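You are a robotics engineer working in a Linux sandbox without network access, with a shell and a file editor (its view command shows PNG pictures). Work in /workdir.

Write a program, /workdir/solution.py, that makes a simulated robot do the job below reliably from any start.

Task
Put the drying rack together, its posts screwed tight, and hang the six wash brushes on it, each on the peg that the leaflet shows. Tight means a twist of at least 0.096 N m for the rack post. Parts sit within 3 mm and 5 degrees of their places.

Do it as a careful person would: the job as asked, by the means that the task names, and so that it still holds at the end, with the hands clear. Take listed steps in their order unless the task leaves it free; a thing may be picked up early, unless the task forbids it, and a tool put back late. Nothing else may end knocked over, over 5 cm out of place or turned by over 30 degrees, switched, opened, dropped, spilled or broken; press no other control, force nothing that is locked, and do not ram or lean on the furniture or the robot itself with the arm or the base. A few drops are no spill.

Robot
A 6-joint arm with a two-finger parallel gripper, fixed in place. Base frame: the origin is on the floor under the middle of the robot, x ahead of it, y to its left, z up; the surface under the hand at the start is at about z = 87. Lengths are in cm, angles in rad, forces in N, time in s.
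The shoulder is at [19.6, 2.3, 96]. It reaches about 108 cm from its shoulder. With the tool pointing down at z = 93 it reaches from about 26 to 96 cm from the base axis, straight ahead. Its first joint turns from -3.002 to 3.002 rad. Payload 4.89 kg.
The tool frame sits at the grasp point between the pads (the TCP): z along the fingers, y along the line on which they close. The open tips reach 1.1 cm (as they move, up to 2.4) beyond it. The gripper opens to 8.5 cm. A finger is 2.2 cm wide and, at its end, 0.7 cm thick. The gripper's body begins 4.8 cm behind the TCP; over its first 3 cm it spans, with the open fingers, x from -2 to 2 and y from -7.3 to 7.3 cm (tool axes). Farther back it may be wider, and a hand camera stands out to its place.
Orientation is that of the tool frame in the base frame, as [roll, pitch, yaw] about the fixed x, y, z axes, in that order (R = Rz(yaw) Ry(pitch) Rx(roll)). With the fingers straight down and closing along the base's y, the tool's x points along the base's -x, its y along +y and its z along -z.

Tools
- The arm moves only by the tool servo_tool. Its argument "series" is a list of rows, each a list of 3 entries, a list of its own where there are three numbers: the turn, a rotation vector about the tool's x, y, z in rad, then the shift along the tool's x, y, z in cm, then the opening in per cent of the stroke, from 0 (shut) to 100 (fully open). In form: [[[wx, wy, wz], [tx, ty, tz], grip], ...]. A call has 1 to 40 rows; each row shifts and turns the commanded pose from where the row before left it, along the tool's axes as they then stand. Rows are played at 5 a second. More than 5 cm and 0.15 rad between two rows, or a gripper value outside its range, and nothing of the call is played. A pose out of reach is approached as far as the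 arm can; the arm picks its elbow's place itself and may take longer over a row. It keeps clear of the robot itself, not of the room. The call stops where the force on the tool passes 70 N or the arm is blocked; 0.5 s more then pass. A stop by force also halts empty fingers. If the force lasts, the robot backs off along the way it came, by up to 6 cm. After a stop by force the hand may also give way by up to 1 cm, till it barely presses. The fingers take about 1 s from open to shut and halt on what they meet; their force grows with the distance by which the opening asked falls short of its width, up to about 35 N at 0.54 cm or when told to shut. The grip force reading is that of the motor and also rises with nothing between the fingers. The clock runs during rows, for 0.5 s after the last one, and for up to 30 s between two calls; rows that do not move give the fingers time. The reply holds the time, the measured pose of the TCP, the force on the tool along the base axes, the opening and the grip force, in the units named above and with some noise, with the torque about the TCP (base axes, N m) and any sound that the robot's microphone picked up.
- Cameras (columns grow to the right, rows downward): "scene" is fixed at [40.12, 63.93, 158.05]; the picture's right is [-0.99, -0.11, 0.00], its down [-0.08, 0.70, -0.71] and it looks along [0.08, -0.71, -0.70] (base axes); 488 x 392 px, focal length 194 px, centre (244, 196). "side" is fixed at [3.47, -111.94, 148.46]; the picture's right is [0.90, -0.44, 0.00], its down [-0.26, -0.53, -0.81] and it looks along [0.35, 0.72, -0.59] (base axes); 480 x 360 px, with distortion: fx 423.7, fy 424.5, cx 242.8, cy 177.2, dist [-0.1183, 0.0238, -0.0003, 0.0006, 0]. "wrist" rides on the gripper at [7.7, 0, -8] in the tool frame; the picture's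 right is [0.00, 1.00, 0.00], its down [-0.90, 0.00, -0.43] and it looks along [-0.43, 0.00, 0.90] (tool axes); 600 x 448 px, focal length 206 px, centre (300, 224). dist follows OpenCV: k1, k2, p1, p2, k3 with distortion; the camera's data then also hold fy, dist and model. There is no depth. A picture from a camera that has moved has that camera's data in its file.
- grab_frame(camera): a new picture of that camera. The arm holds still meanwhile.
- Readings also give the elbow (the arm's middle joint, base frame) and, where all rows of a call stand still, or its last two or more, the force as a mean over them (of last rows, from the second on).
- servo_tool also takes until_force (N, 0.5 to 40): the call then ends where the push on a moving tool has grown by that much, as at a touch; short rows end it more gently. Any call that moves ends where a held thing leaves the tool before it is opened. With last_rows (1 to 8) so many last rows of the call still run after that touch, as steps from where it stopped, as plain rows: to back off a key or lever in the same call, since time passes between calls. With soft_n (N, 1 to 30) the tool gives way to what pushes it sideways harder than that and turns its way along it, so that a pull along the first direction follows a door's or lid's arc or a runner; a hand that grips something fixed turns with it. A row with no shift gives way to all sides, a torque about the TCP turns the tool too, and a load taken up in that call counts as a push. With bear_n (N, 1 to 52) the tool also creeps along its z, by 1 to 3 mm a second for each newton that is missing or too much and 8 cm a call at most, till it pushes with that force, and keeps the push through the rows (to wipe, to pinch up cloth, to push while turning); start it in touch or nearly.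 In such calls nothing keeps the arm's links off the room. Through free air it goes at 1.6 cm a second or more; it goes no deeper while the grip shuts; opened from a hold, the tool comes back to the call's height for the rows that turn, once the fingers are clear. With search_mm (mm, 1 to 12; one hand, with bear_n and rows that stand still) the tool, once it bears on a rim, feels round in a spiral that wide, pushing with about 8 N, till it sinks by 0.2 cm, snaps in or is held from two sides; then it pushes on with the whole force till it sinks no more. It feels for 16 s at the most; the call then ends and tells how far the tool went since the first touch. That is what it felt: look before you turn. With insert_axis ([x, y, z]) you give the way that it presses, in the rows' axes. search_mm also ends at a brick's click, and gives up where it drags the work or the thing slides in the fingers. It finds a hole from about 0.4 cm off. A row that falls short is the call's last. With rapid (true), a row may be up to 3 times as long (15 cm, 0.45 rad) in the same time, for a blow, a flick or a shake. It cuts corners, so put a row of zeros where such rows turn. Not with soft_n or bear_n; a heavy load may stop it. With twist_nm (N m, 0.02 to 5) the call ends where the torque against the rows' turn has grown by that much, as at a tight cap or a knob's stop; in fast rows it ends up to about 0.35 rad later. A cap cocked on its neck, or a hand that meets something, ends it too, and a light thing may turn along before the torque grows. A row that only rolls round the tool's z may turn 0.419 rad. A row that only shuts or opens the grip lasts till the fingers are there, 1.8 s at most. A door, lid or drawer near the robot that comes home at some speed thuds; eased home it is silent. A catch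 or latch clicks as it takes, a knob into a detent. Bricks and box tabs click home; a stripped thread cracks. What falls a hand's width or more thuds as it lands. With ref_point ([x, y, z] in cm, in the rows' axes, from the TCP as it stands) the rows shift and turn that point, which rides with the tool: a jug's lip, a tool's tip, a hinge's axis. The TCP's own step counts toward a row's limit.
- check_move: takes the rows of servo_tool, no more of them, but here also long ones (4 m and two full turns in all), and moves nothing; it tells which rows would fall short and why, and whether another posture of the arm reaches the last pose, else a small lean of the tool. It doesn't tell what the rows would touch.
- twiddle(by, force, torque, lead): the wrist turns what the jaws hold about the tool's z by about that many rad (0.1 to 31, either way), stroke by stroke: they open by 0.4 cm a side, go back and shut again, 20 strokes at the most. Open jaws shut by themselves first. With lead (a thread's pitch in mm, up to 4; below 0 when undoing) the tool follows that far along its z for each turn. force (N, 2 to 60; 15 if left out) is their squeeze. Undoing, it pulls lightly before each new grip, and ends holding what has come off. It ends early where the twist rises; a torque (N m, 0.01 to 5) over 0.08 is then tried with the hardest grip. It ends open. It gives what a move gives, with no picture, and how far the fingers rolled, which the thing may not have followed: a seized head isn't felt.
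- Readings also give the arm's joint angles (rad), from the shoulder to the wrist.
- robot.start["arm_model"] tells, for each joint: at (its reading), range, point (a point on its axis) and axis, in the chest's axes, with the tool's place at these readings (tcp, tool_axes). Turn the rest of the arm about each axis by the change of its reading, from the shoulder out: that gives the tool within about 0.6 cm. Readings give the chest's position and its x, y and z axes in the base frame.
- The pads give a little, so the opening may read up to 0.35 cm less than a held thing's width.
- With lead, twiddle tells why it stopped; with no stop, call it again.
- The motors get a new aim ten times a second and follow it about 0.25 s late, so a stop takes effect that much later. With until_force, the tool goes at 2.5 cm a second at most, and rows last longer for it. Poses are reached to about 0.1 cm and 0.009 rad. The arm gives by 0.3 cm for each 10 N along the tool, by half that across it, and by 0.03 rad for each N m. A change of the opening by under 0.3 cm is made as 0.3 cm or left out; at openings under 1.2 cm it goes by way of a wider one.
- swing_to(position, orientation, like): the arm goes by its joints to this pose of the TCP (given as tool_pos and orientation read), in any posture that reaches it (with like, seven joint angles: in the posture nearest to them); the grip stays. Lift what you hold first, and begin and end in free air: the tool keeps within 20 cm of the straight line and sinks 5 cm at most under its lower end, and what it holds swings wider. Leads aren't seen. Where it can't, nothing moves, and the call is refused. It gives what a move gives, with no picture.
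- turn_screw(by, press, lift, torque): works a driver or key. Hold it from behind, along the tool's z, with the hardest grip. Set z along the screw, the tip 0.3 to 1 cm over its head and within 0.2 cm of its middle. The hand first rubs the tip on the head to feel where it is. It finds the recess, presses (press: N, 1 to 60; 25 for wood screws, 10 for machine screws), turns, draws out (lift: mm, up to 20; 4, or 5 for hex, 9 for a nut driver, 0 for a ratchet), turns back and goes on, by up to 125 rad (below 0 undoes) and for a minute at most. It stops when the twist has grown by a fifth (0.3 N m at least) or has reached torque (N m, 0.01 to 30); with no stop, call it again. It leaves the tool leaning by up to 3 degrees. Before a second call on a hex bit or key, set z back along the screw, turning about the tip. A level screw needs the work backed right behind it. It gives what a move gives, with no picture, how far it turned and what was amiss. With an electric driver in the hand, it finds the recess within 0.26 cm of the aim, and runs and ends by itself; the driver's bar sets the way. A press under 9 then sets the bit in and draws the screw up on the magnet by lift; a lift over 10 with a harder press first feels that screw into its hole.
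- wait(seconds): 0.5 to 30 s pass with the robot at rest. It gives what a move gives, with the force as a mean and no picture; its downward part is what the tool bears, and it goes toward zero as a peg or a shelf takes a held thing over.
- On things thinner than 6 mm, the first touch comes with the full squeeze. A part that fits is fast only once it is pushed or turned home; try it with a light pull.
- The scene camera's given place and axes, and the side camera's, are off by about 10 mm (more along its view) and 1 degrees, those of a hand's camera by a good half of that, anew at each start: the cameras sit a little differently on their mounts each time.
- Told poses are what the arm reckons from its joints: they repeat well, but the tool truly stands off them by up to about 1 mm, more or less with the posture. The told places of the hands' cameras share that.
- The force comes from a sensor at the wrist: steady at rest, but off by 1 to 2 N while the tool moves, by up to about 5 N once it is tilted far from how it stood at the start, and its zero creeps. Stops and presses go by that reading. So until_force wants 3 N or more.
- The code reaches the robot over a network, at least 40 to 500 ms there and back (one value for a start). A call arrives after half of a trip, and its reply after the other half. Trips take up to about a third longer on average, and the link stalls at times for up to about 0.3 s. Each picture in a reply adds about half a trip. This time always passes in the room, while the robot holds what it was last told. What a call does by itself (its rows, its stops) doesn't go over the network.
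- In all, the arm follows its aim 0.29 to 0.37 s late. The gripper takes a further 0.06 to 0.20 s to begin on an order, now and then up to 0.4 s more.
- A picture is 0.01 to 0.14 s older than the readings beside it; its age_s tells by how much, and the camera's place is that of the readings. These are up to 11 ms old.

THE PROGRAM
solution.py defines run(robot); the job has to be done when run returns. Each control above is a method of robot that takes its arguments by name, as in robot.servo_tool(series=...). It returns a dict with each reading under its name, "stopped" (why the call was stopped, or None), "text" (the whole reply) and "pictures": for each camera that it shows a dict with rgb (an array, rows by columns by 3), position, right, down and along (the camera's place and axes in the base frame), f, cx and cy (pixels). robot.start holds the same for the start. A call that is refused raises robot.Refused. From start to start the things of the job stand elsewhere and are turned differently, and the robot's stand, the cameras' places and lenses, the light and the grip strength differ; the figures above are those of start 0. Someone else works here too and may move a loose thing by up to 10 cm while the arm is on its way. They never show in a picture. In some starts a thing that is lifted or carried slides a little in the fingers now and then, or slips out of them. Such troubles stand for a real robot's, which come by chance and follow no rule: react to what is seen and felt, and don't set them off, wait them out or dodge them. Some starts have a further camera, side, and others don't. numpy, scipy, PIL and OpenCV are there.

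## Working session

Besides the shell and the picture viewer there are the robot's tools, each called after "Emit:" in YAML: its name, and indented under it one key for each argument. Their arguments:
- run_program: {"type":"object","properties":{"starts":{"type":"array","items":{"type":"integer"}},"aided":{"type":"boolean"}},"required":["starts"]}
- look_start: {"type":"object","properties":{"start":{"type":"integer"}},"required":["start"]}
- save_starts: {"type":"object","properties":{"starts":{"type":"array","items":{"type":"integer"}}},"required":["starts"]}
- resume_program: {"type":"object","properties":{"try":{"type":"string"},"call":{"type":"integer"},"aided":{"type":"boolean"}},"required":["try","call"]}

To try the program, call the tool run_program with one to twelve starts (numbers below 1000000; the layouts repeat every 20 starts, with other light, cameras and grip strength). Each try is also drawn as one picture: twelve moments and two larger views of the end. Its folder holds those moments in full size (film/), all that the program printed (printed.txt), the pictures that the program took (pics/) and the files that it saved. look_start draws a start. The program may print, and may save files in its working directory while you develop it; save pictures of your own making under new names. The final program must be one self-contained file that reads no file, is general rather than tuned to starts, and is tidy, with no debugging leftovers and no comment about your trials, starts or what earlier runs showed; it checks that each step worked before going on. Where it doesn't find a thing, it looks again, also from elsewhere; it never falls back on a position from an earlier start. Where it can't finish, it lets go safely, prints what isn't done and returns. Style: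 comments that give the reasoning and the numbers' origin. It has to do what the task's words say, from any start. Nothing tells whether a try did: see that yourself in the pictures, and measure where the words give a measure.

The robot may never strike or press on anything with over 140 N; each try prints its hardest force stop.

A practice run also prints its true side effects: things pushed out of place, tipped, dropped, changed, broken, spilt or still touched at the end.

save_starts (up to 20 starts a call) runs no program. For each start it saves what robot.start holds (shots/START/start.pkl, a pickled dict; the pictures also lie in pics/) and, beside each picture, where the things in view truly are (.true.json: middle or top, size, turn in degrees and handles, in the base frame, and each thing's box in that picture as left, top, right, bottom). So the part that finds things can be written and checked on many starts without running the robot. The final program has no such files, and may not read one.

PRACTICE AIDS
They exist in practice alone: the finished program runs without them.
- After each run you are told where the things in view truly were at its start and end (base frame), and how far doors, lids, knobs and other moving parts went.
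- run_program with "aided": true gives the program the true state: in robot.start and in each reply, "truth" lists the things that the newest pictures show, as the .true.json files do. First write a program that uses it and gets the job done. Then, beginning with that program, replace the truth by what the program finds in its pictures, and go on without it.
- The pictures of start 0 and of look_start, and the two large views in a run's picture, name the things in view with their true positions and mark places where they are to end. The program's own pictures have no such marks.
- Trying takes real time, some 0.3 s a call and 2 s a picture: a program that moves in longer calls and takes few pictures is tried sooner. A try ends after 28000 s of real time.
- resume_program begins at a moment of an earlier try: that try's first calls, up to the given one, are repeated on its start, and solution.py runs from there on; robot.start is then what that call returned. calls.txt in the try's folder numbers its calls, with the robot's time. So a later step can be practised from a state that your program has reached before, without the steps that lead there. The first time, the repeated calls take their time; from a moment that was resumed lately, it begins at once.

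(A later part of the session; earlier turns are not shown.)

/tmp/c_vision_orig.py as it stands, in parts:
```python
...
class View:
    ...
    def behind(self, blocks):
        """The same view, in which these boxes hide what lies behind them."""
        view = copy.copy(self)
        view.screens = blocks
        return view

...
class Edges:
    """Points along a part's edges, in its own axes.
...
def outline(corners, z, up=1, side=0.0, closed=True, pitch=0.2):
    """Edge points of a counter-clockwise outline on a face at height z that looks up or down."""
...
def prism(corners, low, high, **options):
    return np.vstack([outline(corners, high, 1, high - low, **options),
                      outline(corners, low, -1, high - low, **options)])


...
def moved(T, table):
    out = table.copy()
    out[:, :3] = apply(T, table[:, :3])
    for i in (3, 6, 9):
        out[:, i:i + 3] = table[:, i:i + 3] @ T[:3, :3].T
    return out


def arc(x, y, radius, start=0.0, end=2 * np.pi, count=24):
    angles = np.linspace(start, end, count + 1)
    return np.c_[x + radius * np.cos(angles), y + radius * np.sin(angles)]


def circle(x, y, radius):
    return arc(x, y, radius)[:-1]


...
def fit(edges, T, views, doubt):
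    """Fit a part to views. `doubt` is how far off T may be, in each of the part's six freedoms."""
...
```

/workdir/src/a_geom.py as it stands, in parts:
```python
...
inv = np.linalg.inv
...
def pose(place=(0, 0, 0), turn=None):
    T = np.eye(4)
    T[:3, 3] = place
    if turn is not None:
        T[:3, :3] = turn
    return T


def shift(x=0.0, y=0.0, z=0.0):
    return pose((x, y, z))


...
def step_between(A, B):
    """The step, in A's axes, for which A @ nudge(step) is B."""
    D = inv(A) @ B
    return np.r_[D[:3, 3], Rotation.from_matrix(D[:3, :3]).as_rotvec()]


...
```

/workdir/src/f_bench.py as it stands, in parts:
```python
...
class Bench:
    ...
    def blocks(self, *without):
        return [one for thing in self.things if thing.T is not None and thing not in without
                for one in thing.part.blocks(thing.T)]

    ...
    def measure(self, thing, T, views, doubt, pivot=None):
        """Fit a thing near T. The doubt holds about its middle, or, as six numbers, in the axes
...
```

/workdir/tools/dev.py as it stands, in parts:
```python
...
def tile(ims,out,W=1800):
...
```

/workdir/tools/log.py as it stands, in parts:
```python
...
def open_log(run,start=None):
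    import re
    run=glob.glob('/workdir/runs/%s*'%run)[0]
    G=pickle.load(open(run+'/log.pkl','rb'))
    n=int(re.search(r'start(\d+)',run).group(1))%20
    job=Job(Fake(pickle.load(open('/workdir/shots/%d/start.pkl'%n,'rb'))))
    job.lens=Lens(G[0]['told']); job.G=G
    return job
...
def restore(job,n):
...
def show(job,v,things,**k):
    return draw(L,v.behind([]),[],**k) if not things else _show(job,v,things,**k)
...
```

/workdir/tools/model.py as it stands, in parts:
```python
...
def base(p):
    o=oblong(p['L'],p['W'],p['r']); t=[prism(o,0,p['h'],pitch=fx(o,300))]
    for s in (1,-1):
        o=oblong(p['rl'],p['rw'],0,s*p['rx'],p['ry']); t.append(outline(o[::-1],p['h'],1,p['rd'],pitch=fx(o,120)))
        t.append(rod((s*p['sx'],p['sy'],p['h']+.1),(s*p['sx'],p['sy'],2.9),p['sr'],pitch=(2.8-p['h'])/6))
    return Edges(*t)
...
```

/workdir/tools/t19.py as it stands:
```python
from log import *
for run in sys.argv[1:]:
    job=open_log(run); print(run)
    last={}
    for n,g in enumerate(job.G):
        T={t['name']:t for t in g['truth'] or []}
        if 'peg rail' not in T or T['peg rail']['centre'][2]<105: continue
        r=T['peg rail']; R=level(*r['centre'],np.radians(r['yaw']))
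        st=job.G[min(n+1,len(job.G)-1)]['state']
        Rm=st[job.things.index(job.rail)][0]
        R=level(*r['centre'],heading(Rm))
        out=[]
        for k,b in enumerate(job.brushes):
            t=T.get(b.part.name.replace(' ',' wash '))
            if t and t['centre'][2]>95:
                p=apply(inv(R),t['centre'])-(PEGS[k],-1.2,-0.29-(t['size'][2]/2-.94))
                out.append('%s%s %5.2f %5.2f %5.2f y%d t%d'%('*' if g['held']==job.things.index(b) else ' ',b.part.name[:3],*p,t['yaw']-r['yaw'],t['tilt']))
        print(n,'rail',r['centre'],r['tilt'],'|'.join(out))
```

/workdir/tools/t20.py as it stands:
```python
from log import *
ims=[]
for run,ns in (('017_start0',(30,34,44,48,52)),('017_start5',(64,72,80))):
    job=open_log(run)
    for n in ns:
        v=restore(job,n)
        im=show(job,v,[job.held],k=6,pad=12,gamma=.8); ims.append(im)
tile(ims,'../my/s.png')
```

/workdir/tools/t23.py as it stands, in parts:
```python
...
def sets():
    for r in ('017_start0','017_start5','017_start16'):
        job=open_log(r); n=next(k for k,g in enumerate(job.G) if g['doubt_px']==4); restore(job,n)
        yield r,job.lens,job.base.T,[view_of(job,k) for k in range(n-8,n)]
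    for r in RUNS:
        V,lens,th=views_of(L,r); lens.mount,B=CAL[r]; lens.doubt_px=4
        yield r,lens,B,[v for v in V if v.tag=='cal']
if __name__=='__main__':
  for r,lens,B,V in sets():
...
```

View /workdir/runs/017_start0/film.png

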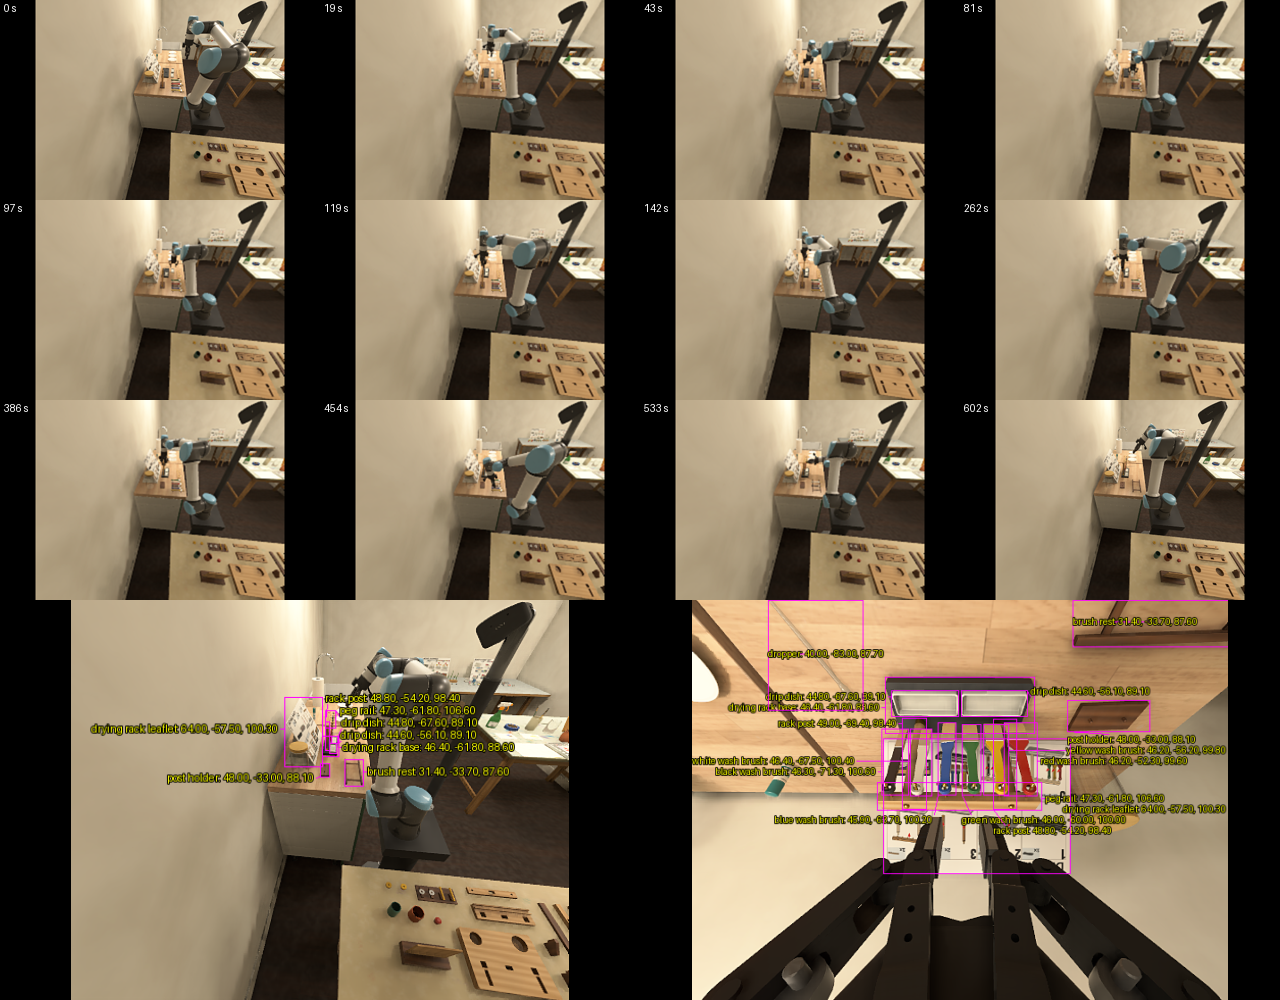

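```bash
cd /workdir/tools && python3 t20.py && python3 t19.py 017_start0 017_start5 | cut -c1-260 | tail -50
```

```text
35 rail [47.3, -61.8, 106.6] 0  red  0.07 -0.03  0.00 y0 t0|*yel  0.06 -2.46  0.50 y0 t4
36 rail [47.3, -61.8, 106.6] 0  red  0.07 -0.05  0.00 y0 t0|*yel  0.06 -2.67  0.40 y0 t1
37 rail [47.3, -61.8, 106.6] 0  red  0.06 -0.02  0.00 y0 t0| yel  0.07 -0.05  0.00 y0 t1
38 rail [47.3, -61.8, 106.6] 0  red  0.06 -0.02  0.00 y0 t0| yel  0.07 -0.05  0.00 y0 t1
39 rail [47.3, -61.8, 106.6] 0  red  0.07 -0.05  0.00 y0 t0| yel  0.08 -0.07  0.00 y0 t1|*gre  0.07 -3.59  0.30 y-1 t0
40 rail [47.3, -61.8, 106.6] 0  red  0.07 -0.05  0.00 y0 t0| yel  0.08 -0.07  0.00 y0 t1|*gre  0.08 -2.29  0.60 y-1 t6
41 rail [47.3, -61.8, 106.6] 0  red  0.07 -0.06  0.00 y0 t0| yel  0.08 -0.08  0.00 y0 t1|*gre  0.18 -2.69  0.40 y-1 t1
42 rail [47.3, -61.8, 106.6] 1  red -0.04  0.09 -0.10 y0 t1| yel  0.07  0.05 -0.10 y0 t1| gre  0.08 -0.08 -0.10 y0 t2
43 rail [47.3, -61.8, 106.6] 1  red -0.04  0.09 -0.10 y0 t1| yel  0.07  0.05 -0.10 y0 t1| gre  0.08 -0.08 -0.10 y0 t2
44 rail [47.3, -61.8, 106.6] 1  red -0.04  0.11 -0.10 y0 t1| yel  0.07  0.07 -0.10 y0 t1| gre  0.08 -0.08 -0.10 y0 t2|*blu -0.15 -3.62  0.30 y0 t0
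45 rail [47.3, -61.8, 106.6] 1  red -0.04  0.13 -0.10 y0 t1| yel  0.07  0.07 -0.10 y0 t1| gre  0.08 -0.08 -0.10 y0 t2|*blu  0.06 -1.93  0.20 y0 t7
46 rail [47.3, -61.8, 106.6] 1  red -0.03  0.17 -0.10 y0 t1| yel  0.08  0.04 -0.10 y0 t1| gre  0.09 -0.09 -0.10 y0 t2| blu -0.01 -0.31 -0.10 y6 t2
47 rail [47.3, -61.8, 106.6] 2  red  0.07  0.17 -0.10 y0 t1| yel  0.08  0.04 -0.10 y0 t1| gre  0.09 -0.09 -0.10 y0 t2| blu -0.01 -0.21 -0.10 y6 t2
48 rail [47.3, -61.8, 106.6] 2  red  0.06  0.21 -0.10 y0 t1| yel  0.07  0.06 -0.10 y0 t1| gre  0.08 -0.08 -0.10 y0 t2| blu -0.01 -0.22 -0.10 y6 t2|*whi -0.04 -3.56  0.30 y-1 t0
49 rail [47.3, -61.8, 106.6] 2  red  0.06  0.21 -0.10 y0 t1| yel  0.07  0.06 -0.10 y0 t1| gre  0.08 -0.08 -0.10 y0 t2| blu -0.01 -0.22 -0.10 y6 t2|*whi -0.02 -2.36  0.10 y0 t1
50 rail [47.3, -61.8, 106.6] 2  red  0.06  0.22 -0.10 y0 t1| yel  0.07  0.07 -0.10 y0 t2| gre  0.08 -0.08 -0.10 y0 t2| blu -0.01 -0.22 -0.10 y6 t2| whi  0.00  0.23 -0.10 y0 t2
51 rail [47.3, -61.8, 106.6] 2  red  0.06  0.22 -0.10 y0 t1| yel  0.07  0.07 -0.10 y0 t2| gre  0.08 -0.08 -0.10 y0 t2| blu -0.01 -0.22 -0.10 y6 t2| whi  0.00  0.23 -0.10 y0 t2
52 rail [47.3, -61.8, 106.6] 2  red  0.06  0.23 -0.10 y0 t1| yel  0.07  0.08 -0.10 y0 t2| gre  0.08 -0.08 -0.10 y0 t2| blu -0.01 -0.23 -0.10 y6 t2| whi  0.00  0.22 -0.10 y0 t2|*bla -0.04 -3.63  0.30 y0 t0
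53 rail [47.3, -61.8, 106.6] 2  red  0.06  0.24 -0.10 y0 t1| yel  0.07  0.08 -0.10 y0 t2| gre  0.08 -0.07 -0.10 y0 t2| blu -0.02 -0.23 -0.10 y6 t2| whi  0.00  0.21 -0.10 y0 t2|*bla -0.03 -2.34  0.20 y0 t2
54 rail [47.3, -61.8, 106.6] 2  red -0.04  0.24 -0.10 y0 t2| yel  0.07  0.18 -0.10 y0 t2| gre  0.08 -0.07 -0.10 y0 t2| blu -0.02 -0.23 -0.10 y6 t1| whi  0.00  0.21 -0.10 y0 t2| bla  0.01  0.06 -0.10 y0 t2
55 rail [47.3, -61.8, 106.6] 2  red -0.04  0.24 -0.10 y0 t2| yel  0.07  0.18 -0.10 y0 t2| gre  0.08 -0.07 -0.10 y0 t2| blu -0.02 -0.23 -0.10 y6 t1| whi  0.00  0.21 -0.10 y0 t2| bla  0.01  0.06 -0.10 y0 t2
017_start5
60 rail [39.4, -63.6, 108.8] 0 
61 rail [43.4, -63.8, 109.4] 1 
62 rail [43.4, -63.9, 106.6] 0 
63 rail [43.4, -63.9, 106.6] 0 
64 rail [43.4, -63.9, 106.6] 0 *red -0.09 -3.69  0.30 y0 t0
65 rail [43.4, -63.9, 106.6] 0 *red  0.05 -2.47  0.20 y0 t1
66 rail [43.4, -63.9, 106.6] 0  red -0.08 -0.01  0.00 y0 t1
67 rail [43.4, -63.9, 106.6] 0  red -0.08 -0.01  0.00 y0 t1
68 rail [43.4, -63.9, 106.6] 0  red -0.07 -0.07  0.00 y0 t1|*yel -0.08 -3.69  0.30 y0 t0
69 rail [43.4, -63.9, 106.6] 0  red -0.07 -0.09  0.00 y0 t1|*yel -0.03 -2.60  0.20 y0 t0
70 rail [43.4, -63.9, 106.6] 0  red -0.08 -0.03  0.00 y0 t1| yel -0.06 -0.06  0.00 y0 t1
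71 rail [43.4, -63.9, 106.6] 0  red -0.08 -0.03  0.00 y0 t1| yel -0.06 -0.06  0.00 y0 t1
72 rail [43.4, -63.9, 106.6] 0  red -0.09  0.05  0.00 y0 t1| yel -0.07 -0.01  0.00 y0 t1|*gre -0.13 -3.58  0.30 y0 t0
73 rail [43.4, -63.9, 106.6] 0  red -0.09  0.10  0.00 y0 t1| yel -0.08  0.02  0.00 y0 t1|*gre  0.11 -2.46  0.30 y1 t1
74 rail [43.4, -63.9, 106.6] 1  red  0.02 -0.05 -0.10 y-1 t1| yel  0.03  0.03 -0.10 y0 t1| gre  0.05 -0.09  0.00 y0 t2
75 rail [43.4, -63.9, 106.6] 1  red  0.02 -0.05 -0.10 y-1 t1| yel  0.03  0.03 -0.10 y0 t1| gre  0.05 -0.09  0.00 y0 t2
76 rail [43.4, -63.9, 106.6] 1  red  0.02 -0.01 -0.10 y-1 t1| yel  0.03  0.05 -0.10 y0 t1| gre  0.05 -0.08  0.00 y0 t2|*blu -0.18 -3.63  0.30 y0 t0
77 rail [43.4, -63.9, 106.6] 1  red  0.02 -0.05 -0.10 y-1 t1| yel  0.03  0.03 -0.10 y0 t1| gre  0.05 -0.09  0.00 y0 t2|*blu  0.08 -2.51  0.10 y0 t1
78 rail [43.4, -63.9, 106.6] 1  red  0.02  0.03 -0.10 y0 t1| yel -0.06  0.01 -0.10 y1 t1| gre -0.05  0.00  0.00 y1 t2| blu -0.04  0.09 -0.10 y0 t1
79 rail [43.4, -63.9, 106.6] 1  red  0.02  0.03 -0.10 y0 t1| yel -0.06  0.01 -0.10 y1 t1| gre -0.05  0.00  0.00 y1 t2| blu -0.04  0.09 -0.10 y0 t1
80 rail [43.4, -63.9, 106.6] 1  red  0.02  0.02 -0.10 y0 t1| yel -0.06  0.01 -0.10 y1 t1| gre -0.05  0.00  0.00 y1 t2| blu -0.04  0.09 -0.10 y0 t1|*whi -0.03 -3.62  0.30 y0 t0
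81 rail [43.4, -63.9, 106.6] 1  red  0.02  0.00 -0.10 y0 t1| yel -0.06 -0.00 -0.10 y1 t1| gre -0.04 -0.00  0.00 y1 t2| blu -0.03  0.10 -0.10 y0 t1|*whi -0.19 -2.32  0.20 y0 t1
82 rail [43.4, -63.9, 106.6] 2  red  0.02  0.04 -0.10 y0 t2| yel  0.04  0.03 -0.10 y1 t2| gre -0.05  0.00  0.00 y1 t2| blu -0.04  0.09 -0.10 y0 t2| whi  0.18  0.08  0.00 y0 t3
83 rail [43.4, -63.9, 106.6] 2  red  0.02  0.04 -0.10 y0 t2| yel  0.04  0.03 -0.10 y1 t2| gre -0.05  0.00  0.00 y1 t2| blu -0.04  0.09 -0.10 y0 t2| whi  0.18  0.08  0.00 y0 t3
84 rail [43.4, -63.9, 106.6] 2  red  0.01  0.08 -0.10 y0 t2| yel  0.03  0.05 -0.10 y1 t2| gre -0.05  0.01  0.00 y1 t2| blu -0.04  0.08 -0.10 y0 t2| whi  0.17  0.06  0.00 y0 t3|*bla -0.15 -3.69  0.30 y0 t0
85 rail [43.4, -63.9, 106.6] 2  red  0.01  0.11 -0.10 y0 t2| yel  0.03  0.07 -0.10 y1 t2| gre -0.06  0.02  0.00 y1 t2| blu -0.05  0.07 -0.10 y0 t2| whi  0.17  0.04  0.00 y0 t3|*bla -0.02 -2.41  0.10 y1 t2
86 rail [43.4, -63.9, 106.6] 2  red  0.01  0.11 -0.10 y0 t2| yel  0.03  0.07 -0.10 y1 t2| gre -0.06  0.02  0.00 y1 t3| blu -0.05  0.07 -0.10 y0 t2| whi  0.07  0.04  0.00 y0 t3| bla -0.03  0.19 -0.10 y1 t2
87 rail [43.4, -63.9, 106.6] 2  red  0.01  0.11 -0.10 y0 t2| yel  0.03  0.07 -0.10 y1 t2| gre -0.06  0.02  0.00 y1 t3| blu -0.05  0.07 -0.10 y0 t2| whi  0.07  0.04  0.00 y0 t3| bla -0.03  0.19 -0.10 y1 t2
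```

View /workdir/my/s.png

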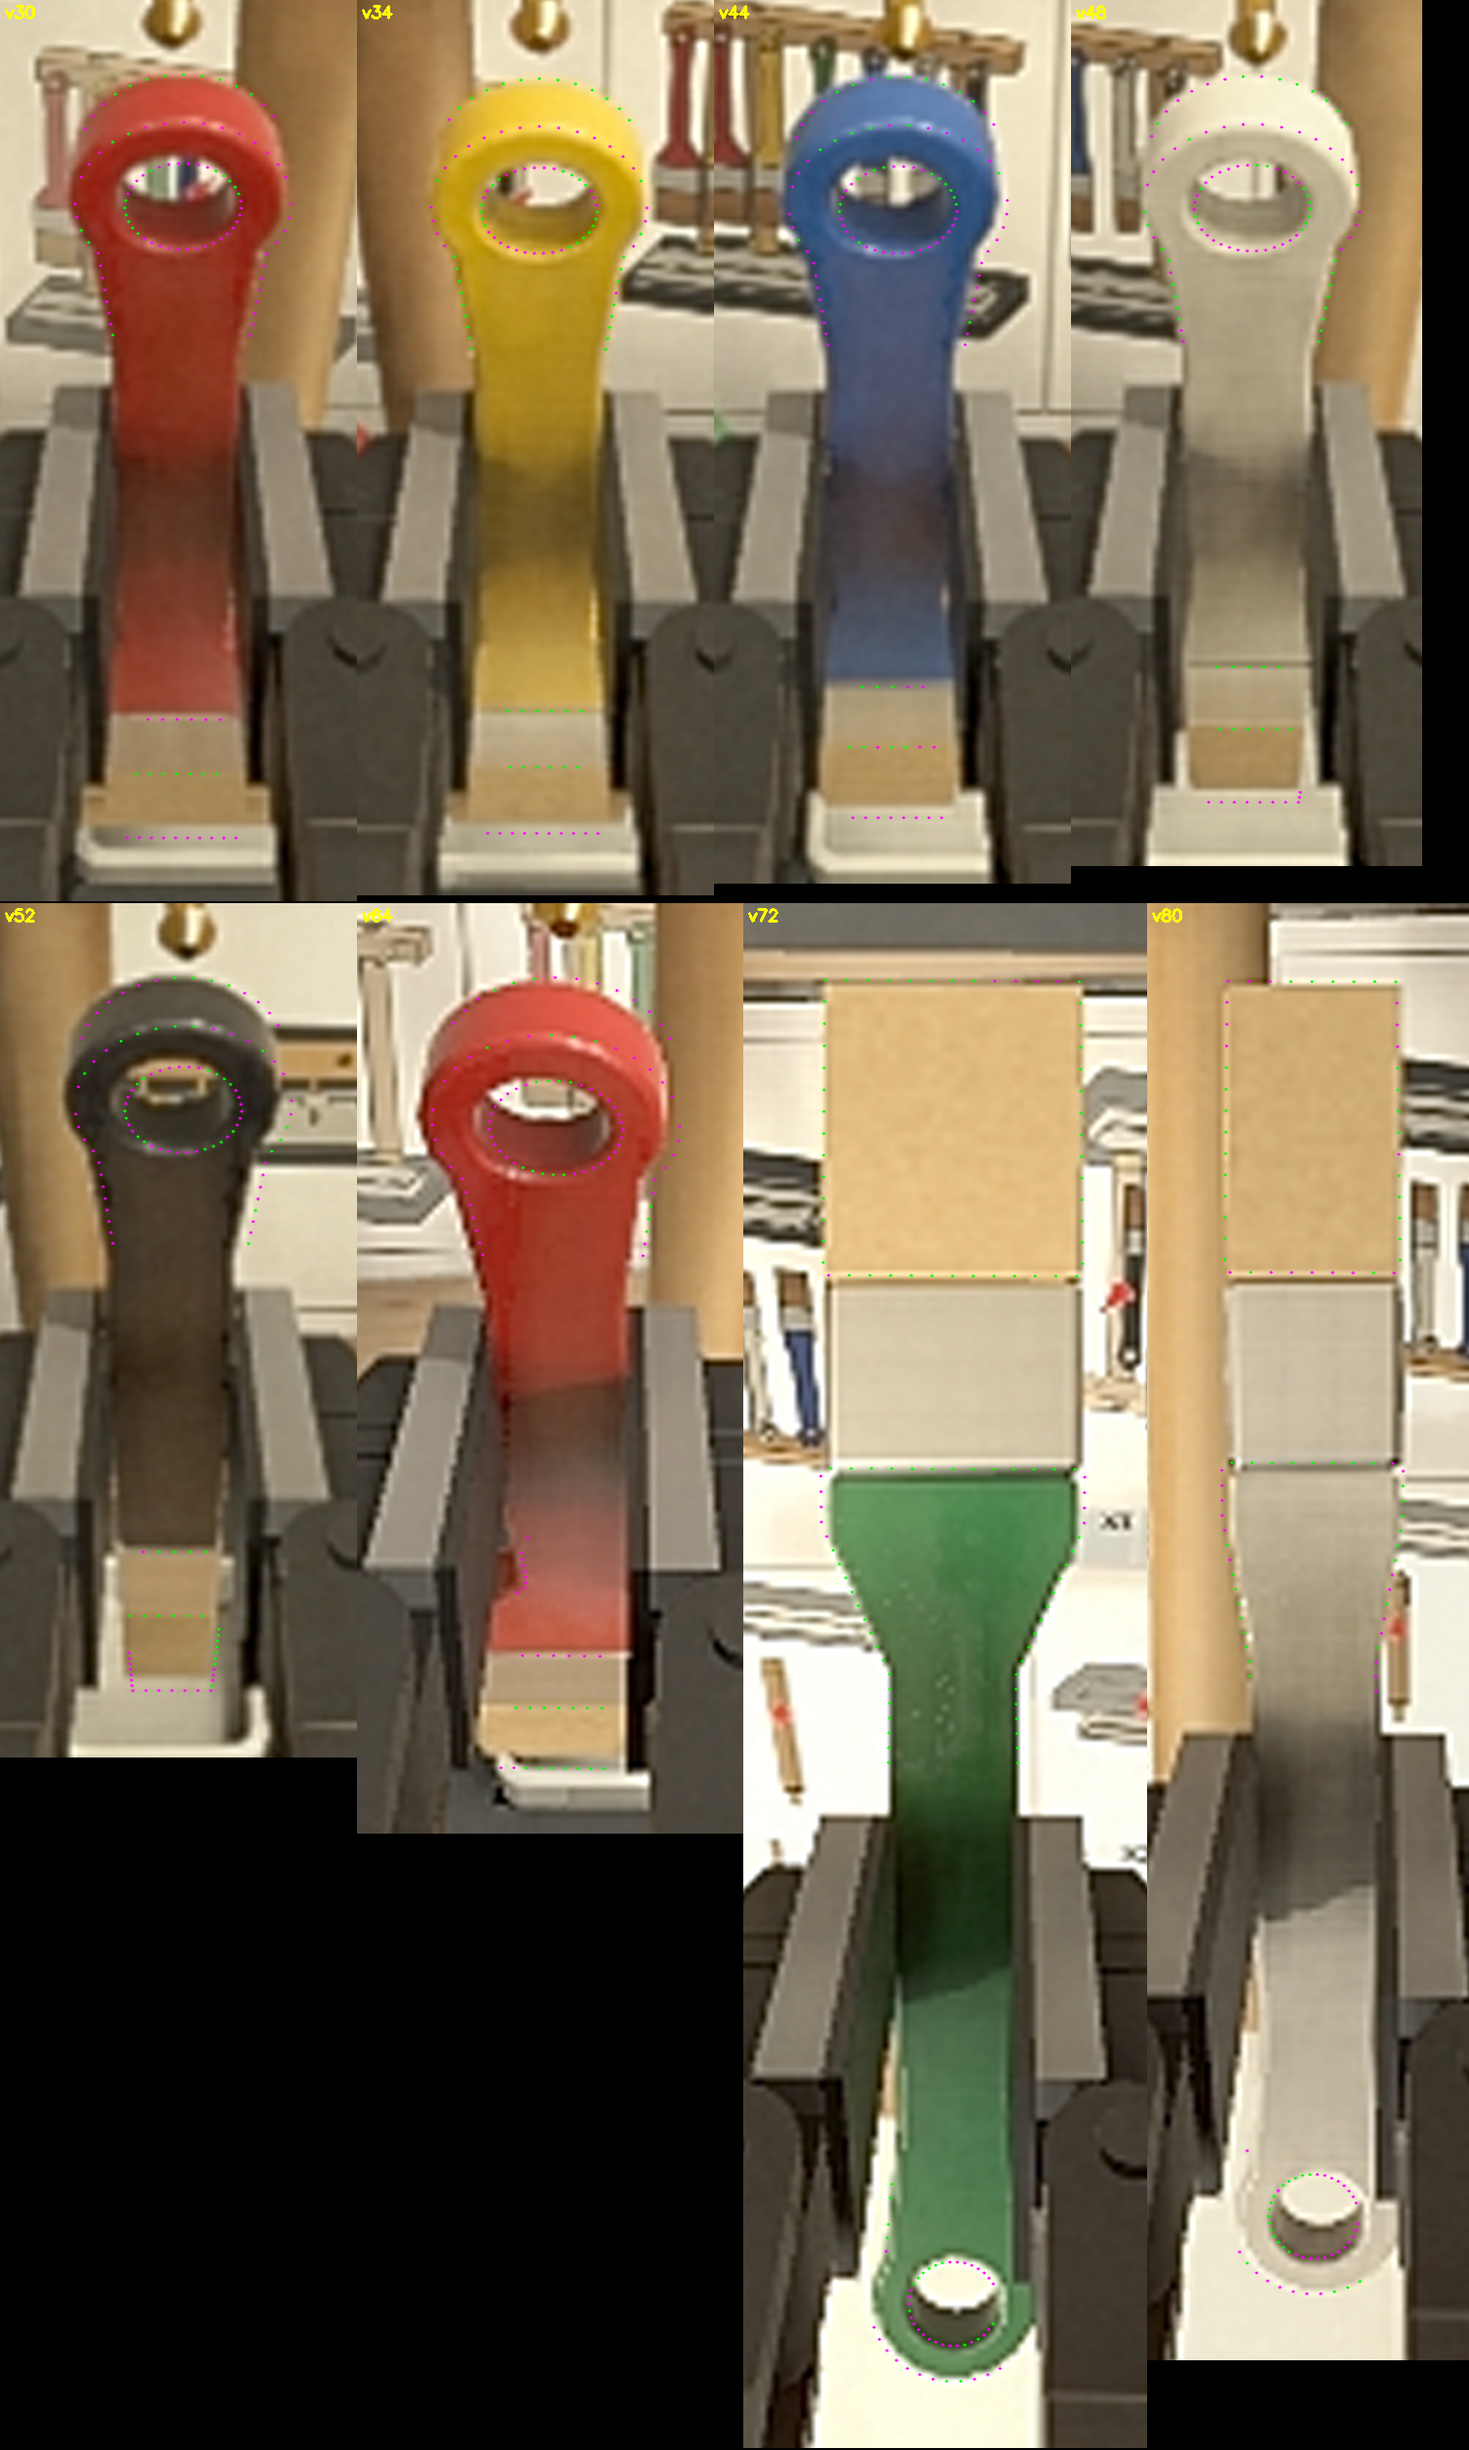

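```bash
cd /workdir/tools && cat > t24.py <<'EOF'
from log import *
SZ=[(3.4,15.1),(3.0,14.7),(2.6,14.3),(2.2,13.9),(1.8,13.5),(1.4,13.1)]
def edges(width,length,P):
    end, half = P['e0'] - length, width / 2
    ferrule = end + P['fer']
    H=P['H']; d=P['d']
    flank = np.array([(ferrule, half+P['dh']), (ferrule + 0.55, half+P['dh']), (ferrule + 2.05, 0.63+d),
                      (-4.5, 0.685+d), (-2.05, 0.59+d), (-0.52, 0.72+d)])
    handle = np.vstack([flank * (1, -1), arc(0, 0, P['R'], -2.2, 2.2)[1:-1], flank[::-1]])
    root=end+P['root']
    E = [prism(handle, -H, H, closed=False, pitch=0.15),
             prism(circle(0, 0, P['r'])[::-1], -H, H, pitch=0.08) if P['bore'] else outline(circle(0, 0, P['r']), H, pitch=0.08),
             outline([(root, half - P['b0']), (end, half - P['b1']), (end, P['b1'] - half), (root, P['b0'] - half)], P['tz'], closed=False)]
    E += [outline([(x, -half), (x, half)], z, closed=False) for x,z in ((root,P['rz']), (ferrule,P['fz']))]
    return Edges(np.vstack(E))
P=dict(e0=.94,fer=4.58,H=.31,d=0,dh=0,R=.89,r=.48,root=2.73,b0=.04,b1=.09,tz=.05,rz=.31,fz=.31,bore=1)
items=[]
for run in ('017_start0','017_start5','017_start16'):
    job=open_log(run); seen=set()
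    for n,g in enumerate(job.G):
        if g['held'] is not None and g['held']>=7 and g['held'] not in seen:
            seen.add(g['held'])
            v=restore(job,n); th=job.held; v.lens=copy.copy(job.lens)
            items.append((run,n,g['held']-7,v.behind(job.blocks(th)),v.hand@inv(job.hold),job.hold@shift(z=1.5),(0.15, 0.06, 0.05, 0.006, 0.015, 0.01)))
            v=restore(job,n-1); v.lens=copy.copy(job.lens); T=job.G[n]['hand']
            T=th.T; items.append((run,n-1,g['held']-7,v.behind(job.blocks(th)),T,pose(th.part.middle,T[:3,:3].T),(.2,.2,0,0,0,.02)))
print(len(items))
def score(P,detail=False):
    S=[]
    for run,n,k,v,T,pv,dbt in items:
        e=edges(*SZ[k],P); f=fit(Edges(moved(inv(pv),e.table)),T@pv,[v],dbt)
        S.append(f.support)
        if detail: print(run,n,k,'%.2f'%f.support,f.count,step_between(T@pv,f.T))
    S=np.array(S); return S.mean(),S[::2].mean(),S[1::2].mean()
if __name__=='__main__':
    print(score(dict(P,bore=0,tz=.26)),score(dict(P,bore=0)),score(P))
    best=score(P)[0]
    for it in range(3):
        for k in ('tz','r','R','H','d','dh','fer','root','rz','fz','b0','b1','e0'):
            for s in (1,-1):
                while True:
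                    Q=dict(P); Q[k]+=s*(0.03,0.02,0.012)[it]; sc=score(Q)[0]
                    if sc>best+3e-4: P,best=Q,sc
                    else: break
        print({k:round(v,3) for k,v in P.items()},score(P),flush=True)
    score(P,True)
EOF
time python3 t24.py
```

```text
26
(np.float64(0.6758662107891217), np.float64(0.618103483993939), np.float64(0.7336289375843043)) (np.float64(0.698337492992639), np.float64(0.6631335461261044), np.float64(0.7335414398591737)) (np.float64(0.6788049879196192), np.float64(0.6274989582513696), np.float64(0.7301110175878686))
{'e0': 0.94, 'fer': 4.61, 'H': 0.34, 'd': 0, 'dh': -0.03, 'R': 0.86, 'r': 0.51, 'root': 2.79, 'b0': 0.04, 'b1': 0.06, 'tz': 0.11, 'rz': 0.31, 'fz': 0.31, 'bore': 1} (np.float64(0.7292222653254471), np.float64(0.6890420033306656), np.float64(0.7694025273202286))
{'e0': 0.94, 'fer': 4.63, 'H': 0.34, 'd': 0, 'dh': -0.03, 'R': 0.86, 'r': 0.53, 'root': 2.79, 'b0': 0.04, 'b1': 0.06, 'tz': 0.11, 'rz': 0.31, 'fz': 0.33, 'bore': 1} (np.float64(0.733214115513391), np.float64(0.7240205650527224), np.float64(0.7424076659740593))
{'e0': 0.94, 'fer': 4.63, 'H': 0.34, 'd': 0, 'dh': -0.03, 'R': 0.86, 'r': 0.518, 'root': 2.79, 'b0': 0.04, 'b1': 0.048, 'tz': 0.11, 'rz': 0.31, 'fz': 0.318, 'bore': 1} (np.float64(0.736820515815777), np.float64(0.7136839552630359), np.float64(0.7599570763685184))
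017_start0 30 0 0.75 132 [ 0.007 -0.048  0.042 -0.     0.001 -0.005]
017_start0 29 0 0.82 302 [-0.047 -0.013  0.    -0.     0.     0.001]
017_start0 34 1 0.74 130 [-0.011 -0.006  0.009  0.    -0.001  0.001]
017_start0 33 1 0.83 301 [-0.037  0.004 -0.     0.     0.    -0.001]
017_start0 39 2 0.75 130 [ 0.012  0.012  0.008  0.     0.002 -0.002]
017_start0 38 2 0.71 247 [-0.037 -0.006 -0.     0.     0.     0.003]
017_start0 44 3 0.75 130 [ 0.017 -0.037  0.011 -0.     0.001 -0.008]
017_start0 43 3 0.70 233 [-0.064 -0.05  -0.     0.    -0.    -0.001]
017_start0 48 4 0.71 129 [ 0.033 -0.031 -0.019  0.001  0.004  0.002]
017_start0 47 4 0.76 221 [-0.007 -0.    -0.     0.    -0.     0.002]
017_start0 52 5 0.66 139 [ 0.016 -0.063  0.016 -0.001  0.001 -0.008]
017_start0 51 5 0.70 231 [-0.091  0.01  -0.     0.    -0.     0.001]
017_start5 64 0 0.74 131 [-0.028 -0.069  0.043 -0.001  0.002 -0.01 ]
017_start5 63 0 0.74 285 [-0.038 -0.007 -0.     0.    -0.    -0.001]
017_start5 68 1 0.74 128 [-0.016  0.001  0.01   0.     0.002 -0.001]
017_start5 67 1 0.87 277 [-0.04  -0.027 -0.     0.    -0.     0.002]
017_start5 72 2 0.85 175 [ 0.042  0.012  0.018  0.    -0.006 -0.001]
017_start5 71 2 0.82 246 [-0.004 -0.016  0.    -0.    -0.     0.003]
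017_start5 76 3 0.73 134 [ 0.013 -0.043  0.022  0.001  0.001  0.003]
017_start5 75 3 0.75 235 [-0.086 -0.015  0.    -0.     0.     0.   ]
017_start5 80 4 0.76 148 [ 0.03   0.029 -0.01   0.001 -0.002 -0.005]
017_start5 79 4 0.85 220 [-0.013 -0.005 -0.    -0.     0.     0.001]
017_start5 84 5 0.76 138 [-0.028 -0.019  0.013  0.001  0.002  0.006]
017_start5 83 5 0.76 233 [-0.026 -0.024  0.     0.    -0.    -0.001]
017_start16 59 0 0.33 126 [-0.105  0.056 -0.023  0.001 -0.01   0.007]
017_start16 58 0 0.59 307 [-0.086 -0.024  0.    -0.     0.     0.002]
real	2m24.977s
user	4m46.283s
sys	0m0.228s
```

```bash
cd /workdir && cut -c1-200 runs/017_start5/printed.txt | sed -n '/== turn the base/,/== draw/p' | grep -v "^      fit base" | cut -c1-170 | head -130
```

```text
== turn the base #26 cpu 29
    #27 servo t78 2  [40.1, -45.55, 118.56] F [-0.2, -0.3, -0.6] w 2.52  
    #28 servo t81 12  [44.73, -64.42, 94.72] F [0.1, 0.4, -0.7] w 2.52  
    #29 view 13
    #30 servo t82 3  [44.65, -64.45, 93.76] F [0.2, 0.0, -0.6] w 2.52  
    #31 servo t84 8 {'until_force': 6.0} [44.67, -64.45, 90.68] F [0.5, -0.1, 0.6] w 2.52  
    #32 servo t86 2  [44.66, -64.48, 90.72] F [0.2, -1.6, 1.1] w 0.48  
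    #33 servo t88 7  [44.74, -64.42, 94.36] F [-0.3, 0.4, -10.2] w 0.48  
    #34 servo t98 40  [41.76, -64.0, 100.41] F [-0.7, -0.3, -10.3] w 0.48  
    #35 servo t100 10  [41.8, -63.94, 94.35] F [-0.1, 0.6, -10.3] w 0.48  
    #36 servo t104 16 {'until_force': 12.0} [41.83, -63.92, 90.73] F [0.0, 1.2, -7.9] w 0.48 stopped in row 16: the force on the tool changed by as much as was ask 
    #37 servo t106 2  [41.84, -63.92, 90.73] F [0.2, 0.4, -0.4] w 2.48  
    #38 servo t107 5  [41.84, -63.94, 94.7] F [0.0, 0.2, -0.4] w 2.48  
    #39 servo t112 20  [44.4, -67.59, 100.39] F [0.1, -0.1, -0.5] w 2.48  
    #40 view 14
== left dish #40 cpu 30
    #41 servo t114 2  [44.39, -67.6, 100.39] F [-0.1, -0.1, -0.4] w 5.4  
    #42 servo t116 8  [31.4, -56.26, 95.02] F [0.0, -0.1, -0.3] w 5.4  
    #43 view 15
      fit dish v[15] s0.78 l0.89 n224 step [-0.041  0.024  0.     0.     0.    -0.006] mid [ 31.377 -56.332  87.77 ]
    #44 servo t118 3  [31.4, -56.28, 94.03] F [0.2, 0.4, -0.1] w 5.4  
    #45 servo t120 9 {'until_force': 6.0} [31.4, -56.28, 90.05] F [0.4, -0.4, -0.3] w 5.4  
    #46 servo t122 2  [31.4, -56.28, 90.06] F [0.3, -0.3, 0.0] w 4.0  
    #47 servo t124 4  [31.41, -56.3, 92.06] F [0.2, 0.2, -0.7] w 4.0  
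    #48 servo t126 7  [42.44, -58.04, 92.82] F [-0.5, 0.1, -0.9] w 4.0  
    #49 view 16
      fit dish v[16] s0.66 l0.71 n190 step [ 0.047 -0.029  0.063 -0.    -0.009 -0.003] mid [ 42.452 -58.06   90.593]
      fit dish v[16] s0.65 l0.70 n186 step [ 0.199 -0.026  0.193 -0.004 -0.015  0.002] mid [ 42.471 -57.913  90.722]
    #50 servo t128 2  [42.37, -58.16, 92.83] F [0.2, 0.2, -0.8] w 4.0  
      offset [0.038 0.039 1.584]
      offset [0.038 0.039 1.584]
      offset [0.038 0.039 1.584]
    #51 servo t130 11 {'until_force': 4.0} [42.38, -58.19, 91.84] F [0.1, 0.6, -0.4] w 4.0 stopped in row 7: the force on the tool changed by as much as was aske 
      offset [0.063 0.054 0.594]
    #52 servo t147 8 {'bear_n': 10, 'search_mm': 4} [41.77, -57.99, 91.3] F [7.1, -0.5, 6.1] w 4.0  [('the tool went since the first touch', '[-0.62, 0.18, -0.08]')]
      offset [-0.03  -0.573  0.054]
    #53 servo t149 2  [41.79, -57.99, 91.3] F [0.0, 0.3, -0.2] w 5.4  
    #54 servo t151 6  [41.41, -57.92, 95.89] F [-0.3, -0.1, -0.4] w 5.4  
    #55 view 17
      fit dish v[17] s0.54 l0.88 n232 step [ 0.043 -0.512  0.    -0.     0.     0.047] mid [ 41.845 -58.108  89.02 ]
left dish: the dish is not seen in its place
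    #56 servo t153 7  [44.61, -63.48, 111.85] F [-0.9, 0.0, 0.2] w 5.4  
    #57 view 18
    #58 servo t156 10  [47.95, -58.64, 111.82] F [-0.6, -0.4, -0.7] w 5.4  
    #59 view 19
      fit dish v[18, 19] s0.93 l0.92 n290 step [-0.069 -0.069  0.251  0.003 -0.001  0.027] mid [ 41.782 -58.03   89.271]
    #60 servo t158 5  [47.54, -59.89, 102.14] F [-0.2, 0.0, 0.0] w 5.4  
    #61 view 20
    #62 servo t162 15  [39.72, -63.75, 102.19] F [0.0, 0.6, -0.2] w 5.4  
    #63 view 21
      fit dish v[18, 19, 20, 21] s0.89 l0.86 n752 step [-0.007  0.031 -0.112  0.014  0.008 -0.002] mid [ 41.802 -58.032  89.16 ]
      fit dish v[20, 21] s0.91 l0.80 n363 step [-0.001  0.    -0.016 -0.003  0.006 -0.   ] mid [ 41.804 -58.036  89.144]
      fit dish v[20, 21] s0.91 l0.80 n366 step [-0.004 -0.005 -0.018  0.     0.    -0.   ] mid [ 41.797 -58.027  89.142]
      fit dish v[20, 21] s0.91 l0.80 n362 step [ 0.     0.003 -0.013 -0.001  0.002 -0.   ] mid [ 41.806 -58.034  89.146]
      fit post v[18, 19] s0.82 l0.78 n187 step [-0.006 -0.078 -0.    -0.     0.     0.   ] mid [ 42.244 -35.213  97.54 ]
      fit post v[18, 19] s0.88 l0.00 n59 step [ 0.008 -0.001  0.    -0.    -0.     0.   ] mid [ 42.865 -28.763  97.54 ]
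      fit holder v[18, 19] s0.73 l0.92 n288 step [ 0.065 -0.084 -0.     0.     0.    -0.001] mid [ 42.6   -31.871  88.09 ]
      fit dish v[18, 19] s0.76 l0.95 n486 step [-0.025  0.029 -0.    -0.    -0.    -0.001] mid [ 31.007 -71.356  87.77 ]
      fit dish v[18, 19] s0.91 l0.92 n290 step [-0.001 -0.016  0.     0.    -0.     0.002] mid [ 41.781 -58.025  89.142]
      fit rail v[18, 19] s0.67 l0.88 n1093 step [-0.007  0.025 -0.    -0.     0.     0.003] mid [ 22.233 -60.876  87.74 ]
      fit red brush v[18, 19] s0.89 l0.96 n151 step [ 0.038 -0.012  0.    -0.    -0.     0.   ] mid [ 27.856 -36.894  88.49 ]
      fit yellow brush v[18, 19] s0.80 l0.91 n127 step [ 0.007  0.     0.    -0.    -0.     0.   ] mid [ 26.177 -24.715  88.49 ]
      fit green brush v[18, 19] s0.75 l0.91 n293 step [-0.017  0.009  0.    -0.    -0.     0.   ] mid [ 29.404 -44.937  88.49 ]
      fit blue brush v[18, 19] s0.92 l0.95 n130 step [ 0.019 -0.013  0.    -0.    -0.    -0.002] mid [ 27.191 -28.683  88.49 ]
      fit white brush v[18, 19] s0.74 l0.94 n198 step [-0.004  0.012  0.    -0.    -0.     0.003] mid [ 29.205 -40.83   88.49 ]
      fit black brush v[18, 19] s0.86 l0.92 n123 step [ 0.037 -0.037  0.    -0.    -0.    -0.003] mid [ 28.215 -32.704  88.49 ]
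    #64 servo t170 29  [41.78, -58.06, 96.32] F [-0.5, 0.3, 1.2] w 5.4  
    #65 view 22
      fit dish v[22] s0.67 l0.82 n239 step [ 0.003 -0.028 -0.     0.    -0.     0.002] mid [ 41.768 -58.027  89.142]
    #66 servo t171 2  [41.79, -57.71, 95.41] F [-0.5, 0.5, 0.8] w 5.4  
    #67 servo t174 10 {'until_force': 6.0} [41.86, -56.38, 91.69] F [-0.4, 0.2, 0.7] w 5.4  
    #68 servo t176 2  [41.91, -56.4, 91.72] F [3.6, -2.4, 1.4] w 4.0  
    #69 servo t178 4  [41.88, -56.35, 93.67] F [-0.6, 0.5, -0.6] w 4.0  
    #70 servo t179 2  [42.53, -56.6, 93.23] F [-0.1, 0.3, -0.4] w 4.0  
    #71 view 23
      fit dish v[23] s0.57 l0.57 n193 step [-0.021 -0.025 -0.005  0.003 -0.001  0.   ] mid [ 42.251 -58.176  90.64 ]
      fit dish v[23] s0.58 l0.57 n194 step [-0.025 -0.016 -0.009  0.011 -0.001  0.   ] mid [ 42.254 -58.173  90.636]
left dish: the base is not where it was
    #72 servo t184 22  [43.12, -65.35, 112.61] F [0.0, 0.3, -1.0] w 4.0  
    #73 view 24
    #74 servo t187 10  [49.11, -64.99, 111.86] F [-0.5, 0.8, -0.3] w 4.0  
    #75 view 25
      spot base cpu 2.0 [[ 42.9 -64.   86.9] s0.46 l0.77 n442] [[ 42.9 -64.   87.3] s0.34 l0.78 n463] [[ 43.  -63.9  86.2] s0.30 l0.73 n435]
    #76 servo t191 5  [48.59, -66.08, 101.38] F [-0.9, -0.2, -0.6] w 4.0  
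    #77 view 26
    #78 servo t195 15  [40.73, -69.74, 101.45] F [-0.2, 0.4, -0.6] w 4.0  
    #79 view 27
      fit post v[24, 25] s0.93 l0.69 n114 step [ 0.001 -0.272 -0.     0.    -0.     0.   ] mid [ 42.251 -35.406  97.54 ]
      fit post v[24, 25] s0.89 l0.00 n34 step [ 0.01 -0.    0.   -0.   -0.    0.  ] mid [ 42.867 -28.762  97.54 ]
      fit holder v[24, 25] s0.77 l0.87 n186 step [-0.116 -0.085 -0.     0.     0.     0.   ] mid [ 42.584 -32.052  88.09 ]
      fit dish v[24, 25] s0.78 l0.95 n488 step [-0.03   0.011 -0.     0.    -0.    -0.001] mid [ 31.024 -71.362  87.77 ]
      fit rail v[24, 25] s0.68 l0.85 n799 step [-0.085  0.009 -0.    -0.    -0.     0.001] mid [ 22.262 -60.952  87.74 ]
      fit red brush v[24, 25] s0.87 l0.96 n130 step [ 0.022 -0.039  0.    -0.    -0.     0.   ] mid [ 27.844 -36.926  88.49 ]
      fit yellow brush v[24, 25] s0.97 l0.93 n29 step [-0.015 -0.022 -0.    -0.     0.    -0.   ] mid [ 26.158 -24.734  88.49 ]
      fit green brush v[24, 25] s0.94 l0.91 n139 step [ 0.026 -0.026  0.    -0.    -0.     0.001] mid [ 29.452 -44.971  88.49 ]
      fit blue brush v[24, 25] s0.87 l0.96 n116 step [ 0.003 -0.044  0.    -0.    -0.    -0.003] mid [ 27.18  -28.712  88.49 ]
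      fit white brush v[24, 25] s0.85 l0.96 n126 step [ 0.008 -0.021  0.    -0.    -0.     0.001] mid [ 29.22 -40.85  88.49]
      fit black brush v[24, 25] s0.91 l0.87 n114 step [ 0.018 -0.047  0.    -0.    -0.     0.004] mid [ 28.203 -32.754  88.49 ]
    #80 servo t198 7  [41.52, -59.68, 93.26] F [0.5, 0.5, -1.9] w 4.0  
    #81 view 28
      fit dish v[28] s0.60 l0.71 n193 step [-0.013 -0.003 -0.005 -0.002 -0.001 -0.001] mid [ 41.679 -58.085  90.675]
      fit dish v[28] s0.63 l0.70 n191 step [ 0.07   0.011  0.081 -0.005 -0.011  0.001] mid [ 41.668 -58.01   90.761]
    #82 servo t200 2  [41.53, -59.79, 93.24] F [0.3, 0.3, -1.5] w 4.0  
      offset [ 0.048 -0.099  1.641]
    #83 servo t201 2  [41.66, -59.78, 93.22] F [0.1, 0.3, -1.2] w 4.0  
      offset [0.026 0.03  1.621]
      offset [0.026 0.03  1.621]
    #84 servo t203 12 {'until_force': 4.0} [41.66, -59.76, 92.28] F [0.1, -0.4, -1.5] w 4.0 stopped in row 8: the force on the tool changed by as much as was aske 
      offset [0.019 0.028 0.674]
    #85 servo t221 8 {'bear_n': 10, 'search_mm': 4} [41.07, -59.65, 91.48] F [8.8, 4.6, 7.5] w 4.04  [('the tool went since the first touch', '[-0.6, 0.1, -0.22]')]
      offset [-0.049 -0.666 -0.118]
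    #86 servo t223 5  [41.34, -59.94, 92.82] F [-0.4, 0.5, -1.6] w 4.0  
left dish: the dish stopped -0.1 cm over its seat
    #87 servo t224 2  [41.61, -59.73, 93.1] F [0.3, -0.1, -1.4] w 4.0  
    #88 view 29
      fit dish v[29] s0.53 l0.72 n191 step [-0.149 -0.032  0.09   0.002 -0.001 -0.005] mid [ 41.778 -58.303  90.595]
      fit dish v[29] s0.59 l0.68 n186 step [ 0.229  0.012  0.314  0.001 -0.012 -0.002] mid [ 41.767 -57.931  90.818]
left dish: the base is not where it was
    #89 servo t227 8  [43.06, -65.2, 112.46] F [-0.6, 0.3, -0.5] w 4.0  
    #90 view 30
    #91 servo t230 10  [49.06, -64.9, 111.84] F [-0.9, -0.1, -0.8] w 4.0  
    #92 view 31
      spot base cpu 2.6 [[ 42.7 -63.8  87. ] s0.35 l0.73 n449] [[ 42.6 -63.9  87.7] s0.33 l0.77 n459] [[ 49.6 -56.4  87.7] s0.34 l0.47 n541]
    #93 servo t234 5  [48.39, -65.86, 101.45] F [-1.0, 0.2, -1.2] w 4.0  
    #94 view 32
    #95 servo t238 15  [40.49, -69.48, 101.5] F [0.2, 0.4, -0.3] w 4.0  
    #96 view 33
      fit post v[30, 31] s0.92 l0.72 n114 step [-0.02  -0.322 -0.     0.     0.    -0.   ] mid [ 42.23  -35.456  97.54 ]
      fit post v[30, 31] s0.89 l0.00 n35 step [-0.013  0.    -0.    -0.    -0.     0.   ] mid [ 42.843 -28.762  97.54 ]
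      fit holder v[30, 31] s0.78 l0.89 n186 step [-0.075 -0.051 -0.     0.    -0.    -0.001] mid [ 42.554 -32.008  88.09 ]
```

```bash
cd /workdir/tools && cat > t25.py <<'EOF'
from log import *
ims=[]
job=open_log('017_start5')
for n in (16,23,24,25,26,29):
    v=restore(job,n)
    f=job.measure(job.base,job.base.T,[v],(0.8,0,0,0.06))
    print(n,f.support,f.count,f.likeness,step_between(job.base.T,f.T))
    ims.append(show(job,v,[(job.base,f.T)],k=2,pad=12,gamma=.7))
tile(ims,'../my/s.png',1500)
EOF
python3 t25.py
```

```text
16 0.7804727511480767 207 0.8035783222539897 [ 0.023 -0.003 -0.     0.    -0.     0.002]
23 0.7954154256501176 151 0.8461626338368906 [-0.158 -0.149  0.     0.     0.     0.077]
24 0.9263124330488028 92 0.8941956780670767 [-0.121 -0.12   0.     0.     0.     0.079]
25 0.9206828647526573 106 0.9396366689951342 [-0.141 -0.133  0.     0.    -0.     0.077]
26 0.882734719438014 243 0.8204177126549356 [ 0.002 -0.011  0.     0.    -0.    -0.   ]
29 0.7960278639852121 252 0.8365255011588117 [-0.168 -0.31   0.     0.     0.     0.044]
```

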